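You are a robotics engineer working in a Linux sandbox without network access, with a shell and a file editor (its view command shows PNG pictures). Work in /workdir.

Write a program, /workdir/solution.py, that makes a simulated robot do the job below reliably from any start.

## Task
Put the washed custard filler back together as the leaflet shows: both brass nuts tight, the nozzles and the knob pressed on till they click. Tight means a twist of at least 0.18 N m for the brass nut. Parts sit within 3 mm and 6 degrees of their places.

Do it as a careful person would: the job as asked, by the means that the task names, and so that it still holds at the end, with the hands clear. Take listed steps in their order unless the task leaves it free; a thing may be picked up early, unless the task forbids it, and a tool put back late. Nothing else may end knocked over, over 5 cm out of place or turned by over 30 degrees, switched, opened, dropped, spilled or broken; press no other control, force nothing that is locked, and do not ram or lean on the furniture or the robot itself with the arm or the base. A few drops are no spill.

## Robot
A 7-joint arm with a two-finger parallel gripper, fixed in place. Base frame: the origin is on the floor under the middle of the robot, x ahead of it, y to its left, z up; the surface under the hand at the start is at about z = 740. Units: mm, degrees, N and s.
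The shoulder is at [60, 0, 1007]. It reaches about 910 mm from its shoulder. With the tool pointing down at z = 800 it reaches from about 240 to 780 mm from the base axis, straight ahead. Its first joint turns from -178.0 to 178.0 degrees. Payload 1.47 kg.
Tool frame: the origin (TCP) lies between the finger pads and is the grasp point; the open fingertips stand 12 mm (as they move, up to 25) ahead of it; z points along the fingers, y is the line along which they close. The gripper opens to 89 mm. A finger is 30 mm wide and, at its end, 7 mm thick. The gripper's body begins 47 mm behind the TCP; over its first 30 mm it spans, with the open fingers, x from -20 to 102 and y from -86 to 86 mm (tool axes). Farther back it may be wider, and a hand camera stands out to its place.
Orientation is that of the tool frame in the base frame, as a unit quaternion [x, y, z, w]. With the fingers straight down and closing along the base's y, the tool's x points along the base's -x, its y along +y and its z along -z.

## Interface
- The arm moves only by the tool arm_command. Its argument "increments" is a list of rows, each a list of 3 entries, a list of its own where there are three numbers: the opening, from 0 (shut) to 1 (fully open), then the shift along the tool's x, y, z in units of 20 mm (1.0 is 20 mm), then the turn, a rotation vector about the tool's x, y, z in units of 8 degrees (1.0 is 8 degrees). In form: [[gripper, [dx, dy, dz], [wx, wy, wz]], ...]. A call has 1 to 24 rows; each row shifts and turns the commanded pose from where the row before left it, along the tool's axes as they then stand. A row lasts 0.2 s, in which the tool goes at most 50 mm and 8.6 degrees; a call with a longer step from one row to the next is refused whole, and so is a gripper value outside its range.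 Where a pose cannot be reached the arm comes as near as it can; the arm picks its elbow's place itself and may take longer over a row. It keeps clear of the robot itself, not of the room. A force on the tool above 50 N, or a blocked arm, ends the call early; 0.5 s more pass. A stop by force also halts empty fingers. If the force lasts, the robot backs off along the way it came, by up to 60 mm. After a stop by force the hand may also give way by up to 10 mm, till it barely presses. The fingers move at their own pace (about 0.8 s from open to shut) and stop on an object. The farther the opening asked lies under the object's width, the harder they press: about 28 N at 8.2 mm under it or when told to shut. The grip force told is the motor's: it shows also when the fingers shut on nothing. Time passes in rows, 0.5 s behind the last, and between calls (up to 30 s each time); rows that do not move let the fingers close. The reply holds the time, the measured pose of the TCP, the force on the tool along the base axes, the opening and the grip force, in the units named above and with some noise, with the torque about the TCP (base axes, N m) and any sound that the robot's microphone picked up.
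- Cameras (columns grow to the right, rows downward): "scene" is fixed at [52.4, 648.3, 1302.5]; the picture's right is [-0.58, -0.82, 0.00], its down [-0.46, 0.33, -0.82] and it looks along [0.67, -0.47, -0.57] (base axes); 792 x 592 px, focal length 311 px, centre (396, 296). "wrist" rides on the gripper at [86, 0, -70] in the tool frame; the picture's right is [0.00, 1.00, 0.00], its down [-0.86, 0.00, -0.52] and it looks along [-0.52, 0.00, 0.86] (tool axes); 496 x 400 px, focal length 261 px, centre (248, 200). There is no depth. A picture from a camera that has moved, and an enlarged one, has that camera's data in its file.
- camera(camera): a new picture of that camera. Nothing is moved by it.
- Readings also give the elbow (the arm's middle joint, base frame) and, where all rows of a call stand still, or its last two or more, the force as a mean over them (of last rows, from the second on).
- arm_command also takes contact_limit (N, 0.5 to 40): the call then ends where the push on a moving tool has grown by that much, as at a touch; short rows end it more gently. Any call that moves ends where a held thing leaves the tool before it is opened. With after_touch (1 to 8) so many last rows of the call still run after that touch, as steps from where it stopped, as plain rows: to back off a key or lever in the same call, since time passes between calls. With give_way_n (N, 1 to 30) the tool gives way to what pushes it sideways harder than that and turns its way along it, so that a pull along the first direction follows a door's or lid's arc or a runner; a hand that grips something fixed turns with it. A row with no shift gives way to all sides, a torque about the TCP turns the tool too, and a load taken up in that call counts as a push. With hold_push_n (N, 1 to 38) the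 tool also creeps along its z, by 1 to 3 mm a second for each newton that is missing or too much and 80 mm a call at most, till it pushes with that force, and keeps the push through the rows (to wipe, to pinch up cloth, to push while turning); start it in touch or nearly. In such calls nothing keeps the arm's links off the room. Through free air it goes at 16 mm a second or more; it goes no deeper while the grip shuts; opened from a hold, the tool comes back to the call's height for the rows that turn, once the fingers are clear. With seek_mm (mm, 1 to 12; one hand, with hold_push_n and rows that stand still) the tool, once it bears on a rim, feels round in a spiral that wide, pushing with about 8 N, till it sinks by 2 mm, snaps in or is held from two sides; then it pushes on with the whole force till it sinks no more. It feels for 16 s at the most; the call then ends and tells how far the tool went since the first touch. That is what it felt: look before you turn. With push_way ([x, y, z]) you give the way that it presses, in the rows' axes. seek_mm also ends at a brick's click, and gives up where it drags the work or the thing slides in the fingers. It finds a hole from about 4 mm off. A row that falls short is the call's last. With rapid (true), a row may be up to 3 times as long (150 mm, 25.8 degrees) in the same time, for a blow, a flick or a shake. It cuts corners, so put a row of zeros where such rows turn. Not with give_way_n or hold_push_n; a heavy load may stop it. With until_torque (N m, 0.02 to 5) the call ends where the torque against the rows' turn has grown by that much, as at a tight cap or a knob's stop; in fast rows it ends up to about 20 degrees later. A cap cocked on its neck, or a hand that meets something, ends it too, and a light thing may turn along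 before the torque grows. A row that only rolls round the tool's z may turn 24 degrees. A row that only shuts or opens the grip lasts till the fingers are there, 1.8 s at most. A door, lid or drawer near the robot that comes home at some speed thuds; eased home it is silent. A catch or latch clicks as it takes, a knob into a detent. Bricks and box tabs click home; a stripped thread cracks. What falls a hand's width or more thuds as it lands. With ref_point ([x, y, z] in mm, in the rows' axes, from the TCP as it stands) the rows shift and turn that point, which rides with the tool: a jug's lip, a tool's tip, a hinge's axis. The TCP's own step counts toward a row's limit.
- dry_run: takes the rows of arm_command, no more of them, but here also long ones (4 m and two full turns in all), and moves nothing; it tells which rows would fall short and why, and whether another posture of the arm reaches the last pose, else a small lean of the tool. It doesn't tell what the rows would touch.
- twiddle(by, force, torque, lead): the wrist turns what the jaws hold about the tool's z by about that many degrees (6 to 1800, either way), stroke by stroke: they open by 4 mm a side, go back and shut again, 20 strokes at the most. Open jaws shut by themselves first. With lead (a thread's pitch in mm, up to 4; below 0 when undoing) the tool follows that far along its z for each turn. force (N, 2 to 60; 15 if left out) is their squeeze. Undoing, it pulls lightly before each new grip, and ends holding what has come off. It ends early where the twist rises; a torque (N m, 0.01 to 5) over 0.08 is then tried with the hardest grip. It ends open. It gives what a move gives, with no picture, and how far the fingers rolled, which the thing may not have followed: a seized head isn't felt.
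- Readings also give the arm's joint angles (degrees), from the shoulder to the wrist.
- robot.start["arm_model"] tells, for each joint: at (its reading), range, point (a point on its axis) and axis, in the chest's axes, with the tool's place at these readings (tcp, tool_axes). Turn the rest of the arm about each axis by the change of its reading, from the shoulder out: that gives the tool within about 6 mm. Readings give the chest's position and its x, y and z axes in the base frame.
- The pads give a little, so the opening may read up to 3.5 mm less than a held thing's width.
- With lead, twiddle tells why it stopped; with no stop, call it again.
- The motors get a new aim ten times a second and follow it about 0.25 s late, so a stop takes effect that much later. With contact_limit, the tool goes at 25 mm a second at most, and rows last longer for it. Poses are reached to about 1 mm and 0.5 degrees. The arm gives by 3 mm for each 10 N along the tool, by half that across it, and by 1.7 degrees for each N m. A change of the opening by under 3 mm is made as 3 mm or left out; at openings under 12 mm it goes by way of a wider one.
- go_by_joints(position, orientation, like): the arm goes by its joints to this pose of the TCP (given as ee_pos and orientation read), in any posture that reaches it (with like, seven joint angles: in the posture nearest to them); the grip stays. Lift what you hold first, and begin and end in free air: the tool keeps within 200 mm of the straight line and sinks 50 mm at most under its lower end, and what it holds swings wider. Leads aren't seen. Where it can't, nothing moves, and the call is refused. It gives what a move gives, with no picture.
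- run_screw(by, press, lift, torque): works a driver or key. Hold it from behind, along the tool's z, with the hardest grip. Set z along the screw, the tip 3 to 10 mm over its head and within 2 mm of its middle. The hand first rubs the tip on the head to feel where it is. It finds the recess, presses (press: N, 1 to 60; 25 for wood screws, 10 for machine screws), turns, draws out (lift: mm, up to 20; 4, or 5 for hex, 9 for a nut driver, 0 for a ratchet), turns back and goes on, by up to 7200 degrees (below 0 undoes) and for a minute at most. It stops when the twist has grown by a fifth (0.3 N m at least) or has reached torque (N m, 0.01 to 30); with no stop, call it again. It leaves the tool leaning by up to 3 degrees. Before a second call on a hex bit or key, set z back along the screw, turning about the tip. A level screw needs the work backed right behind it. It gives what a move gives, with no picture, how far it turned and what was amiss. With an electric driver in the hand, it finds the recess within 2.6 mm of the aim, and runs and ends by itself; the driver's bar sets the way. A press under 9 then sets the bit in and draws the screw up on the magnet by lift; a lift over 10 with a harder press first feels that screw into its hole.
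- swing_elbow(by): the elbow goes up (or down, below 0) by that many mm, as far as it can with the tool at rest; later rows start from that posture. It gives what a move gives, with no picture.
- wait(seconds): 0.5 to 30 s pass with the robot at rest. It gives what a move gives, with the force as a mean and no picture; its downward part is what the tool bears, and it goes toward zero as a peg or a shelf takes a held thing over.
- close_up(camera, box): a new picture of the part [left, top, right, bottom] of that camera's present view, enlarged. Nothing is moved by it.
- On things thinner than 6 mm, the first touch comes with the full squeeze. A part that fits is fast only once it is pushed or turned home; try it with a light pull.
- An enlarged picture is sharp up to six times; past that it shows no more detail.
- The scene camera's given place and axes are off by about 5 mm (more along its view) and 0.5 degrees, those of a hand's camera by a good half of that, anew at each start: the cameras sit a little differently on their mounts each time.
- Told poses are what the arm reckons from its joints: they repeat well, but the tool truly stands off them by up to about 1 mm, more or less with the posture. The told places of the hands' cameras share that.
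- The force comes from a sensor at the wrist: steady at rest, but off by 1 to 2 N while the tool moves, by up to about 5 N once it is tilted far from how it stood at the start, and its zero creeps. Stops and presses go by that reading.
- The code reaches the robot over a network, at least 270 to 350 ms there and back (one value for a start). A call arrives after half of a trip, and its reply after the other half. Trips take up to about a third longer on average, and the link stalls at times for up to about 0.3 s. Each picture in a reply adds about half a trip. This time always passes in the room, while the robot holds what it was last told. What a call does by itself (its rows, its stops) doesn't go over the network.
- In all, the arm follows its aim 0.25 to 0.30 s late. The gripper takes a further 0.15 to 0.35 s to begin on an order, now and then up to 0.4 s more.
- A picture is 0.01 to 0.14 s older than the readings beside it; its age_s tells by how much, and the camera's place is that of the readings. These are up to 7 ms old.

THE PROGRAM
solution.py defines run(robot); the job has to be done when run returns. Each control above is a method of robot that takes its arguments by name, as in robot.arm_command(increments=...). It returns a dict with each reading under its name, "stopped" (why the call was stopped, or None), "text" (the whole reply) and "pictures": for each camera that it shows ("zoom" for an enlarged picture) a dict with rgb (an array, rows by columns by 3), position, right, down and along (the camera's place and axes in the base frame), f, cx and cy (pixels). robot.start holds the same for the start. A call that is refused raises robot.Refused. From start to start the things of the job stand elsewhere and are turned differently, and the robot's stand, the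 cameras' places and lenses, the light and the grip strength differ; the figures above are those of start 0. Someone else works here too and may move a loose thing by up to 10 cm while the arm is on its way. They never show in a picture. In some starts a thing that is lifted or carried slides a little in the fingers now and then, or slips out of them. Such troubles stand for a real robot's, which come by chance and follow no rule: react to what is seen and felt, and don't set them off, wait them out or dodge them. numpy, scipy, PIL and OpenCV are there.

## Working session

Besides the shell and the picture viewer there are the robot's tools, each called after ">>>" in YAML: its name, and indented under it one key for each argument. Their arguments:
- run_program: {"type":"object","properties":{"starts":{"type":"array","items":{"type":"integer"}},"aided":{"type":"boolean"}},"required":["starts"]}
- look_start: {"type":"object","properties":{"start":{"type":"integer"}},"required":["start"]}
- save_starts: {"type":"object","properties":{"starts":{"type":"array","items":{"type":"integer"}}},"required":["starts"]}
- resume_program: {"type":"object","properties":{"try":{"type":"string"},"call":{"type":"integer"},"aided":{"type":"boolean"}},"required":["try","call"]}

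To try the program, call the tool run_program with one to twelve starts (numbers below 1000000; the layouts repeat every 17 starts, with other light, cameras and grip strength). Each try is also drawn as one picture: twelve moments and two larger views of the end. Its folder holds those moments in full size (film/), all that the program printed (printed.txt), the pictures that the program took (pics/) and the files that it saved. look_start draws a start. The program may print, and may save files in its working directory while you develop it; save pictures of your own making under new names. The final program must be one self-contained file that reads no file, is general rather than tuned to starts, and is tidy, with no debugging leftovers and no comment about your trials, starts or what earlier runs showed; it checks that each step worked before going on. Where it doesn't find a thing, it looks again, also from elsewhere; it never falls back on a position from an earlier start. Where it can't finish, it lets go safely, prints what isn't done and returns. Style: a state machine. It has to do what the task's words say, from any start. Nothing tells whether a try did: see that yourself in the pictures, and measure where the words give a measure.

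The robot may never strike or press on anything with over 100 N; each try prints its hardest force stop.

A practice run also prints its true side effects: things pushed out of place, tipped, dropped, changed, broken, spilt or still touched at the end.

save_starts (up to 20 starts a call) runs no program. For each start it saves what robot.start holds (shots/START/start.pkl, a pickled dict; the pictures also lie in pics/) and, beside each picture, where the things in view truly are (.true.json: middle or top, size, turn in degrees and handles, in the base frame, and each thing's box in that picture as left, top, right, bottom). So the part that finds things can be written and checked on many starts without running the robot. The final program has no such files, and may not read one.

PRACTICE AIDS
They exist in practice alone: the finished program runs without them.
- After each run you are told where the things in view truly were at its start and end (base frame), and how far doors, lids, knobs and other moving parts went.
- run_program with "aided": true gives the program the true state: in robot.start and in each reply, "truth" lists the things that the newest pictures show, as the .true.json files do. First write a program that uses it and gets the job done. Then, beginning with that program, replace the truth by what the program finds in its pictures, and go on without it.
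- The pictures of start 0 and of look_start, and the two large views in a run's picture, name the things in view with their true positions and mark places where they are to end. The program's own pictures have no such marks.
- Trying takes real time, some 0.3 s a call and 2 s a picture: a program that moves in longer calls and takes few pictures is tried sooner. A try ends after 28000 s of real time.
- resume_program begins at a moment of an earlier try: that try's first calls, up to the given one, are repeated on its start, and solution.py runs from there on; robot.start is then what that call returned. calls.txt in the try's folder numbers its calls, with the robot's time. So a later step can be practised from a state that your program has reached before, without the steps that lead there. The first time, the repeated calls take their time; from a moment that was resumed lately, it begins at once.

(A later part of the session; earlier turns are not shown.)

>>> run_program:
  starts: [144,148,150,151,152,153,155,156]
  aided: true

```text
start 144: the program ran to its end; ended at 1561 s after 730 calls; force stops 0; side effects: fill nut1 on the floor; fill hopper is still touched; picture: runs/033_start144/film.png
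truly, at the start (base frame, mm): custard filler base middle [409.0, 350.0, 809.0], turned 141.0 degrees; wear plate middle [49.0, 527.0, 756.0], turned -39.0 degrees; pump gasket middle [105.0, 597.0, 755.0], turned -39.0 degrees; pump cover middle [162.0, 667.0, 765.0], turned -39.0 degrees; pump housing middle [293.0, 528.0, 752.0], turned -59.0 degrees; lobe rotor middle [248.0, 391.0, 751.0], turned 110.0 degrees; lobe rotor middle [174.0, 477.0, 751.0], turned -17.0 degrees; hopper middle [745.0, 339.0, 791.0], turned 114.0 degrees; follower plate middle [770.0, 164.0, 769.0], turned 13.0 degrees; hopper lid middle [584.0, 22.0, 757.0], turned 133.0 degrees; drip tray middle [502.0, 101.0, 750.0], turned 55.0 degrees; brass nut middle [340.0, 203.0, 747.0], turned -45.0 degrees; filling nozzle middle [419.0, 170.0, 747.0], turned -32.0 degrees; brass nut middle [228.0, 309.0, 747.0], turned -63.0 degrees; filling nozzle middle [473.0, 159.0, 747.0], turned -45.0 degrees; dose knob middle [574.0, 440.0, 749.0], turned 66.0 degrees
truly, at the end (base frame, mm): custard filler base middle [409.0, 350.0, 809.0], turned 141.0 degrees; wear plate middle [406.0, 346.0, 823.0], turned -39.0 degrees; pump cover middle [406.0, 347.0, 866.0], turned -39.0 degrees; pump housing middle [410.0, 351.0, 838.0], turned 141.0 degrees; lobe rotor middle [420.0, 335.0, 837.0], turned 141.0 degrees; lobe rotor middle [393.0, 357.0, 837.0], turned 6.0 degrees; hopper middle [653.0, 292.0, 831.0], turned -174.0 degrees; follower plate middle [770.0, 164.0, 769.0], turned 13.0 degrees; hopper lid middle [584.0, 22.0, 757.0], turned 133.0 degrees; drip tray middle [450.0, 402.0, 761.0], turned -39.0 degrees; brass nut middle [361.0, 383.0, 876.0], turned -39.0 degrees; filling nozzle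 middle [423.0, 416.0, 838.0], turned 141.0 degrees; filling nozzle middle [470.0, 378.0, 838.0], turned 141.0 degrees; dose knob middle [321.0, 328.0, 830.0], turned 129.0 degrees; hopper stand middle [600.0, 275.0, 749.0], turned 153.0 degrees; blue oven cloth middle [949.0, -55.0, 762.0], its own corners [[913.0, 61.0, 741.0], [946.0, -29.0, 741.0], [1012.0, -182.0, 749.0], [841.0, -115.0, 742.0]], 26% lying open
dose knob, pick: it is not where it was
dose knob, carry: injected route drop
drip tray, carry: injected route drop
wear plate, carry: injected route drop
wear plate, approach: it is not where it was
wear plate, approach: it is not where it was
wear plate, approach: it is not where it was
lobe rotor, carry: injected route drop
pump housing, insert: injected seat drop
pump gasket, insert: injected seat drop
pump cover, insert: injected seat drop
brass nut, approach: it is not where it was
brass nut, search: it is not to be seen
brass nut, insert: injected seat drop
brass nut, choose: it is not to be seen
hopper, carry: injected route drop
left 3 t 1559.8 real 3902 cpu 701

start 148: the program ran to its end; ended at 1109 s after 597 calls; force stops 0; side effects: none; picture: runs/033_start148/film.png
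truly, at the start (base frame, mm): custard filler base middle [354.0, 379.0, 809.0], turned -40.0 degrees; wear plate middle [-54.0, 555.0, 756.0], turned -50.0 degrees; pump gasket middle [15.0, 613.0, 755.0], turned -50.0 degrees; pump cover middle [27.0, 742.0, 760.0], turned -37.0 degrees; pump housing middle [234.0, 546.0, 752.0], turned -29.0 degrees; lobe rotor middle [78.0, 495.0, 751.0], turned -117.0 degrees; lobe rotor middle [177.0, 445.0, 751.0], turned 128.0 degrees; hopper middle [561.0, 307.0, 805.0], turned -41.0 degrees; follower plate middle [624.0, 114.0, 769.0], turned 12.0 degrees; hopper lid middle [503.0, -1.0, 757.0], turned 63.0 degrees; drip tray middle [467.0, 129.0, 750.0], turned 48.0 degrees; brass nut middle [210.0, 279.0, 747.0], turned -9.0 degrees; filling nozzle middle [341.0, 177.0, 747.0], turned -55.0 degrees; brass nut middle [130.0, 400.0, 747.0], turned 109.0 degrees; filling nozzle middle [372.0, 132.0, 747.0], turned -39.0 degrees; dose knob middle [456.0, 230.0, 749.0], turned 160.0 degrees
truly, at the end (base frame, mm): custard filler base middle [354.0, 379.0, 809.0], turned -40.0 degrees; wear plate middle [358.0, 381.0, 823.0], turned -40.0 degrees; pump gasket middle [357.0, 382.0, 852.0], turned -40.0 degrees; pump cover middle [356.0, 381.0, 866.0], turned -40.0 degrees; pump housing middle [353.0, 377.0, 838.0], turned -40.0 degrees; hopper middle [356.0, 381.0, 922.0], turned -23.0 degrees; hopper lid middle [356.0, 381.0, 992.0], turned 113.0 degrees; drip tray middle [312.0, 326.0, 761.0], turned 140.0 degrees; brass nut middle [402.0, 344.0, 876.0], turned -9.0 degrees; filling nozzle middle [339.0, 313.0, 838.0], turned -40.0 degrees; brass nut middle [312.0, 419.0, 876.0], turned 80.0 degrees; filling nozzle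 middle [293.0, 351.0, 839.0], turned -40.0 degrees; dose knob middle [443.0, 399.0, 830.0], turned -133.0 degrees; hopper stand middle [559.0, 306.0, 749.0], turned 139.0 degrees
drip tray, insert: injected seat drop
drip tray, choose: there is no way to grip it
wear plate, carry: injected route drop
wear plate, set_down: the arm fell short
lobe rotor, insert: injected seat drop
lobe rotor, insert: injected seat drop
pump gasket, insert: injected seat drop
brass nut, insert: injected seat drop
brass nut, carry: injected route drop
follower plate, carry: injected route drop
The custard filler is assembled.
left 0 t 1109.2 real 2811 cpu 276

start 150: the program ran to its end; ended at 1272 s after 670 calls; force stops 0; side effects: none; picture: runs/033_start150/film.png
truly, at the start (base frame, mm): custard filler base middle [489.0, 54.0, 809.0], turned -93.0 degrees; wear plate middle [401.0, 455.0, 756.0], turned -85.0 degrees; pump gasket middle [491.0, 462.0, 755.0], turned -85.0 degrees; pump cover middle [560.0, 541.0, 761.0], turned 124.0 degrees; pump housing middle [534.0, 262.0, 752.0], turned -90.0 degrees; lobe rotor middle [425.0, 324.0, 751.0], turned -163.0 degrees; lobe rotor middle [435.0, 244.0, 751.0], turned 132.0 degrees; hopper middle [670.0, 7.0, 805.0], turned -94.0 degrees; follower plate middle [606.0, -203.0, 769.0], turned -64.0 degrees; hopper lid middle [422.0, -320.0, 757.0], turned 48.0 degrees; drip tray middle [375.0, -188.0, 750.0], turned -5.0 degrees; brass nut middle [343.0, 319.0, 747.0], turned 88.0 degrees; filling nozzle middle [381.0, -65.0, 747.0], turned -90.0 degrees; brass nut middle [606.0, 230.0, 747.0], turned -83.0 degrees; filling nozzle middle [485.0, -208.0, 747.0], turned -90.0 degrees; dose knob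 middle [346.0, 76.0, 749.0], turned -64.0 degrees
truly, at the end (base frame, mm): custard filler base middle [489.0, 54.0, 809.0], turned -93.0 degrees; wear plate middle [493.0, 54.0, 823.0], turned -93.0 degrees; pump gasket middle [493.0, 54.0, 852.0], turned 87.0 degrees; pump cover middle [493.0, 54.0, 866.0], turned 87.0 degrees; pump housing middle [487.0, 55.0, 838.0], turned -93.0 degrees; hopper middle [493.0, 55.0, 922.0], turned 104.0 degrees; hopper lid middle [494.0, 55.0, 992.0], turned 117.0 degrees; drip tray middle [422.0, 45.0, 764.0], turned 87.0 degrees; brass nut middle [496.0, 112.0, 876.0], turned 57.0 degrees; filling nozzle middle [430.0, 88.0, 838.0], turned -93.0 degrees; filling nozzle middle [427.0, 27.0, 838.0], turned -93.0 degrees; dose knob middle [558.0, -5.0, 830.0], turned -118.0 degrees; hopper stand middle [653.0, 14.0, 749.0], turned 89.0 degrees
drip tray, insert: injected seat drop
drip tray, pick: the fingers missed it
wear plate, insert: injected seat drop
lobe rotor, pick: it is not where it was
lobe rotor, carry: injected route drop
pump gasket, insert: injected seat drop
pump cover, insert: injected seat drop
brass nut, carry: injected route drop
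brass nut, carry: injected route drop
hopper, carry: injected route drop
follower plate, insert: injected seat drop
hopper lid, carry: injected route drop
The custard filler is assembled.
left 0 t 1271.7 real 3300 cpu 316

start 151: the program ran to its end; ended at 1150 s after 620 calls; force stops 0; side effects: none; picture: runs/033_start151/film.png
truly, at the start (base frame, mm): custard filler base middle [403.0, 303.0, 809.0], turned -43.0 degrees; wear plate middle [65.0, 490.0, 756.0], turned -46.0 degrees; pump gasket middle [130.0, 552.0, 755.0], turned -46.0 degrees; pump cover middle [195.0, 614.0, 765.0], turned -46.0 degrees; pump housing middle [296.0, 465.0, 752.0], turned -47.0 degrees; lobe rotor middle [260.0, 207.0, 751.0], turned -151.0 degrees; lobe rotor middle [213.0, 279.0, 751.0], turned 174.0 degrees; hopper middle [685.0, 310.0, 800.0], turned 133.0 degrees; follower plate middle [780.0, 90.0, 769.0], turned 108.0 degrees; hopper lid middle [616.0, -66.0, 757.0], turned -8.0 degrees; drip tray middle [528.0, 65.0, 750.0], turned 50.0 degrees; brass nut middle [157.0, 317.0, 747.0], turned 73.0 degrees; filling nozzle middle [450.0, 146.0, 747.0], turned -49.0 degrees; brass nut middle [193.0, 389.0, 747.0], turned 149.0 degrees; filling nozzle middle [446.0, 67.0, 747.0], turned -45.0 degrees; dose knob middle [254.0, 342.0, 749.0], turned -110.0 degrees
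truly, at the end (base frame, mm): custard filler base middle [403.0, 303.0, 809.0], turned -43.0 degrees; wear plate middle [406.0, 306.0, 823.0], turned 137.0 degrees; pump gasket middle [406.0, 306.0, 852.0], turned 137.0 degrees; pump cover middle [406.0, 306.0, 866.0], turned -43.0 degrees; pump housing middle [402.0, 301.0, 838.0], turned -43.0 degrees; hopper middle [406.0, 306.0, 922.0], turned 115.0 degrees; hopper lid middle [406.0, 305.0, 992.0], turned 39.0 degrees; drip tray middle [357.0, 253.0, 761.0], turned 137.0 degrees; brass nut middle [448.0, 266.0, 876.0], turned 46.0 degrees; filling nozzle middle [383.0, 237.0, 838.0], turned -43.0 degrees; brass nut middle [363.0, 346.0, 876.0], turned 138.0 degrees; filling nozzle middle [340.0, 279.0, 838.0], turned -43.0 degrees; dose knob middle [492.0, 318.0, 830.0], turned -162.0 degrees; leaflet middle [485.0, 577.0, 873.0], turned -45.0 degrees; hopper stand middle [584.0, 209.0, 749.0], turned 135.0 degrees
dose knob, pick: it is not where it was
dose knob, insert: injected seat drop
drip tray, carry: injected route drop
lobe rotor, insert: injected seat drop
pump housing, carry: injected route drop
pump cover, insert: injected seat drop
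brass nut, insert: injected seat drop
filling nozzle, approach: it is not where it was
filling nozzle, carry: injected route drop
hopper, insert: injected seat drop
follower plate, insert: injected seat drop
The custard filler is assembled.
left 0 t 1150.3 real 3287 cpu 319

start 152: the program ran to its end; ended at 1426 s after 740 calls; force stops 0; side effects: none; picture: runs/033_start152/film.png
truly, at the start (base frame, mm): custard filler base middle [337.0, 387.0, 809.0], turned -43.0 degrees; wear plate middle [-30.0, 547.0, 756.0], turned -44.0 degrees; pump gasket middle [33.0, 612.0, 755.0], turned -44.0 degrees; pump cover middle [95.0, 676.0, 765.0], turned -44.0 degrees; pump housing middle [229.0, 555.0, 752.0], turned -33.0 degrees; lobe rotor middle [184.0, 426.0, 751.0], turned 157.0 degrees; lobe rotor middle [106.0, 455.0, 751.0], turned 54.0 degrees; hopper middle [556.0, 411.0, 791.0], turned -22.0 degrees; follower plate middle [569.0, 177.0, 769.0], turned -132.0 degrees; hopper lid middle [536.0, 15.0, 757.0], turned 135.0 degrees; drip tray middle [437.0, 83.0, 750.0], turned 46.0 degrees; brass nut middle [164.0, 349.0, 747.0], turned 35.0 degrees; filling nozzle middle [333.0, 195.0, 747.0], turned -65.0 degrees; brass nut middle [423.0, 229.0, 747.0], turned -29.0 degrees; filling nozzle middle [393.0, 134.0, 747.0], turned -64.0 degrees; dose knob middle [655.0, 270.0, 749.0], turned -82.0 degrees
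truly, at the end (base frame, mm): custard filler base middle [337.0, 387.0, 809.0], turned -43.0 degrees; wear plate middle [341.0, 390.0, 823.0], turned -43.0 degrees; pump gasket middle [341.0, 390.0, 852.0], turned -43.0 degrees; pump cover middle [341.0, 390.0, 866.0], turned -43.0 degrees; pump housing middle [336.0, 385.0, 838.0], turned 137.0 degrees; lobe rotor middle [352.0, 378.0, 837.0], turned -178.0 degrees; lobe rotor middle [327.0, 402.0, 837.0], turned 47.0 degrees; hopper middle [557.0, 411.0, 791.0], turned -142.0 degrees; follower plate middle [569.0, 177.0, 769.0], turned -132.0 degrees; drip tray middle [292.0, 337.0, 761.0], turned -43.0 degrees; brass nut middle [298.0, 430.0, 876.0], turned -40.0 degrees; filling nozzle middle [273.0, 363.0, 837.0], turned -45.0 degrees; brass nut middle [382.0, 350.0, 876.0], turned -13.0 degrees; filling nozzle middle [318.0, 322.0, 838.0], turned -43.0 degrees; dose knob middle [427.0, 402.0, 830.0], turned -56.0 degrees; hopper stand middle [497.0, 271.0, 749.0], turned 142.0 degrees
dose knob, insert: injected seat drop
drip tray, lift: it slipped out of the fingers
drip tray, insert: injected seat drop
wear plate, verify: it is not on its seat
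pump housing, pick: it is not where it was
pump housing, carry: injected route drop
pump gasket, carry: injected route drop
pump cover, carry: injected route drop
pump cover, lift: it does not sit in the fingers as it should
brass nut, carry: injected route drop
brass nut, approach: it is not where it was
brass nut, lift: it does not sit in the fingers as it should
brass nut, set_down: stopped in row 4: the held thing left the tool; the commanded pose is now the measured one
filling nozzle, insert: injected seat drop
filling nozzle, insert: injected seat drop
filling nozzle, search: it is not to be seen
left 3 t 1425.8 real 3919 cpu 541

start 153: the program ran to its end; ended at 1375 s after 685 calls; force stops 0; side effects: none; picture: runs/033_start153/film.png
truly, at the start (base frame, mm): custard filler base middle [501.0, 19.0, 809.0], turned -92.0 degrees; wear plate middle [388.0, 401.0, 756.0], turned -93.0 degrees; pump gasket middle [478.0, 396.0, 755.0], turned -93.0 degrees; pump cover middle [568.0, 391.0, 765.0], turned -93.0 degrees; pump housing middle [559.0, 224.0, 752.0], turned -85.0 degrees; lobe rotor middle [361.0, 251.0, 751.0], turned 105.0 degrees; lobe rotor middle [473.0, 197.0, 751.0], turned 168.0 degrees; hopper middle [712.0, -157.0, 800.0], turned 28.0 degrees; follower plate middle [598.0, -330.0, 769.0], turned -77.0 degrees; hopper lid middle [388.0, -374.0, 757.0], turned -37.0 degrees; drip tray middle [428.0, -233.0, 750.0], turned -3.0 degrees; brass nut middle [348.0, 184.0, 747.0], turned 75.0 degrees; filling nozzle middle [356.0, -109.0, 747.0], turned -83.0 degrees; brass nut middle [352.0, 40.0, 747.0], turned 51.0 degrees; filling nozzle middle [363.0, -152.0, 747.0], turned -94.0 degrees; dose knob middle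 [478.0, -109.0, 749.0], turned 13.0 degrees
truly, at the end (base frame, mm): custard filler base middle [501.0, 19.0, 809.0], turned -92.0 degrees; wear plate middle [505.0, 19.0, 823.0], turned -92.0 degrees; pump gasket middle [505.0, 19.0, 852.0], turned 88.0 degrees; pump cover middle [506.0, 19.0, 866.0], turned -92.0 degrees; pump housing middle [499.0, 19.0, 838.0], turned -92.0 degrees; lobe rotor middle [505.0, 36.0, 837.0], turned 89.0 degrees; lobe rotor middle [504.0, 2.0, 837.0], turned -46.0 degrees; hopper middle [712.0, -157.0, 800.0], turned 28.0 degrees; follower plate middle [598.0, -330.0, 769.0], turned -77.0 degrees; hopper lid middle [388.0, -374.0, 757.0], turned -37.0 degrees; drip tray middle [433.0, 20.0, 761.0], turned 88.0 degrees; brass nut middle [507.0, 77.0, 876.0], turned 58.0 degrees; filling nozzle middle [441.0, 50.0, 839.0], turned -91.0 degrees; brass nut middle [503.0, -39.0, 876.0], turned -31.0 degrees; filling nozzle middle [363.0, -152.0, 747.0], turned -94.0 degrees; dose knob middle [571.0, -38.0, 830.0], turned 132.0 degrees
dose knob, carry: injected route drop
wear plate, carry: injected route drop
lobe rotor, carry: injected route drop
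pump gasket, carry: injected route drop
pump cover, carry: injected route drop
pump cover, search: it is not to be seen
pump cover, search: it is not to be seen
pump cover, search: it is not to be seen
pump cover, search: it is not to be seen
pump cover, search: it is not to be seen
pump cover, approach: it is not where it was
filling nozzle, carry: injected route drop
left 4 t 1374.2 real 3900 cpu 1139

start 155: the program ran to its end; ended at 1331 s after 619 calls; force stops 0; side effects: none; picture: runs/033_start155/film.png
truly, at the start (base frame, mm): custard filler base middle [546.0, -30.0, 809.0], turned -90.0 degrees; wear plate middle [405.0, 330.0, 756.0], turned -94.0 degrees; pump gasket middle [495.0, 323.0, 755.0], turned -94.0 degrees; pump cover middle [594.0, 356.0, 765.0], turned -77.0 degrees; pump housing middle [607.0, 150.0, 752.0], turned -79.0 degrees; lobe rotor middle [426.0, 105.0, 751.0], turned 170.0 degrees; lobe rotor middle [407.0, 165.0, 751.0], turned -92.0 degrees; hopper middle [775.0, -198.0, 800.0], turned -77.0 degrees; follower plate middle [654.0, -391.0, 769.0], turned 58.0 degrees; hopper lid middle [462.0, -424.0, 757.0], turned 92.0 degrees; drip tray middle [469.0, -311.0, 750.0], turned 8.0 degrees; brass nut middle [409.0, -1.0, 747.0], turned -67.0 degrees; filling nozzle middle [444.0, -154.0, 747.0], turned -86.0 degrees; brass nut middle [488.0, 194.0, 747.0], turned -22.0 degrees; filling nozzle middle [463.0, -223.0, 747.0], turned -73.0 degrees; dose knob middle [396.0, -53.0, 749.0], turned 83.0 degrees
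truly, at the end (base frame, mm): custard filler base middle [546.0, -30.0, 809.0], turned -90.0 degrees; wear plate middle [551.0, -30.0, 823.0], turned 90.0 degrees; pump gasket middle [550.0, -30.0, 852.0], turned 90.0 degrees; pump cover middle [550.0, -30.0, 866.0], turned 90.0 degrees; pump housing middle [544.0, -30.0, 838.0], turned -90.0 degrees; lobe rotor middle [482.0, -56.0, 766.0], turned 175.0 degrees; hopper middle [550.0, -29.0, 922.0], turned -33.0 degrees; hopper lid middle [550.0, -29.0, 992.0], turned 136.0 degrees; drip tray middle [479.0, -31.0, 761.0], turned -89.0 degrees; brass nut middle [550.0, 28.0, 876.0], turned -89.0 degrees; filling nozzle middle [484.0, 0.0, 838.0], turned -90.0 degrees; brass nut middle [550.0, -88.0, 876.0], turned 1.0 degrees; filling nozzle middle [486.0, -60.0, 837.0], turned 88.0 degrees; dose knob middle [618.0, -85.0, 830.0], turned 24.0 degrees; hopper stand middle [611.0, -215.0, 749.0], turned 90.0 degrees; leaflet middle [770.0, 190.0, 873.0], turned -90.0 degrees
wear plate, carry: injected route drop
wear plate, pick: it is not where it was
lobe rotor, carry: injected route drop
lobe rotor, choose: there is no way to grip it
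lobe rotor, choose: there is no way to grip it
lobe rotor, choose: there is no way to grip it
lobe rotor, choose: there is no way to grip it
lobe rotor, choose: there is no way to grip it
lobe rotor, choose: there is no way to grip it
lobe rotor, choose: there is no way to grip it
lobe rotor, choose: there is no way to grip it
lobe rotor, choose: there is no way to grip it
lobe rotor, choose: there is no way to grip it
Not done: lobe rotor, pump housing, pump gasket, pump cover, brass nut, brass nut, filling nozzle, filling nozzle, hopper, follower plate, hopper lid
pump cover, carry: injected route drop
brass nut, insert: injected seat drop
filling nozzle, carry: injected route drop
The custard filler is assembled.
left 0 t 1331.2 real 3239 cpu 419

start 156: the program ran to its end; ended at 1294 s after 673 calls; force stops 0; side effects: none; picture: runs/033_start156/film.png
truly, at the start (base frame, mm): custard filler base middle [497.0, 303.0, 809.0], turned -44.0 degrees; wear plate middle [117.0, 464.0, 756.0], turned -43.0 degrees; pump gasket middle [179.0, 529.0, 755.0], turned -43.0 degrees; pump cover middle [181.0, 646.0, 761.0], turned 174.0 degrees; pump housing middle [398.0, 479.0, 752.0], turned -53.0 degrees; lobe rotor middle [216.0, 363.0, 751.0], turned -1.0 degrees; lobe rotor middle [333.0, 419.0, 751.0], turned -165.0 degrees; hopper middle [803.0, 267.0, 800.0], turned 164.0 degrees; follower plate middle [844.0, 71.0, 769.0], turned -163.0 degrees; hopper lid middle [682.0, -19.0, 757.0], turned 134.0 degrees; drip tray middle [582.0, 26.0, 750.0], turned 48.0 degrees; brass nut middle [252.0, 296.0, 747.0], turned -19.0 degrees; filling nozzle middle [490.0, 91.0, 747.0], turned -42.0 degrees; brass nut middle [576.0, 176.0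, 747.0], turned 158.0 degrees; filling nozzle middle [554.0, 82.0, 747.0], turned -51.0 degrees; dose knob middle [333.0, 219.0, 749.0], turned -14.0 degrees
truly, at the end (base frame, mm): custard filler base middle [497.0, 303.0, 809.0], turned -44.0 degrees; wear plate middle [499.0, 307.0, 823.0], turned -44.0 degrees; pump gasket middle [500.0, 307.0, 852.0], turned 136.0 degrees; pump cover middle [500.0, 307.0, 866.0], turned 136.0 degrees; pump housing middle [496.0, 302.0, 838.0], turned -44.0 degrees; hopper middle [499.0, 307.0, 922.0], turned -174.0 degrees; hopper lid middle [499.0, 306.0, 992.0], turned 168.0 degrees; drip tray middle [451.0, 254.0, 761.0], turned -44.0 degrees; brass nut middle [458.0, 347.0, 876.0], turned -44.0 degrees; filling nozzle middle [433.0, 281.0, 838.0], turned -44.0 degrees; brass nut middle [541.0, 266.0, 876.0], turned -164.0 degrees; filling nozzle middle [477.0, 239.0, 838.0], turned -42.0 degrees; dose knob middle [586.0, 317.0, 830.0], turned -28.0 degrees; hopper stand middle [655.0, 209.0, 749.0], turned 135.0 degrees
dose knob, insert: injected seat drop
wear plate, carry: injected route drop
lobe rotor, carry: injected route drop
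pump housing, insert: injected seat drop
pump cover, carry: injected route drop
brass nut, insert: injected seat drop
filling nozzle, carry: injected route drop
filling nozzle, insert: injected seat drop
hopper, insert: injected seat drop
follower plate, insert: injected seat drop
The custard filler is assembled.
left 0 t 1293.5 real 3364 cpu 310
```

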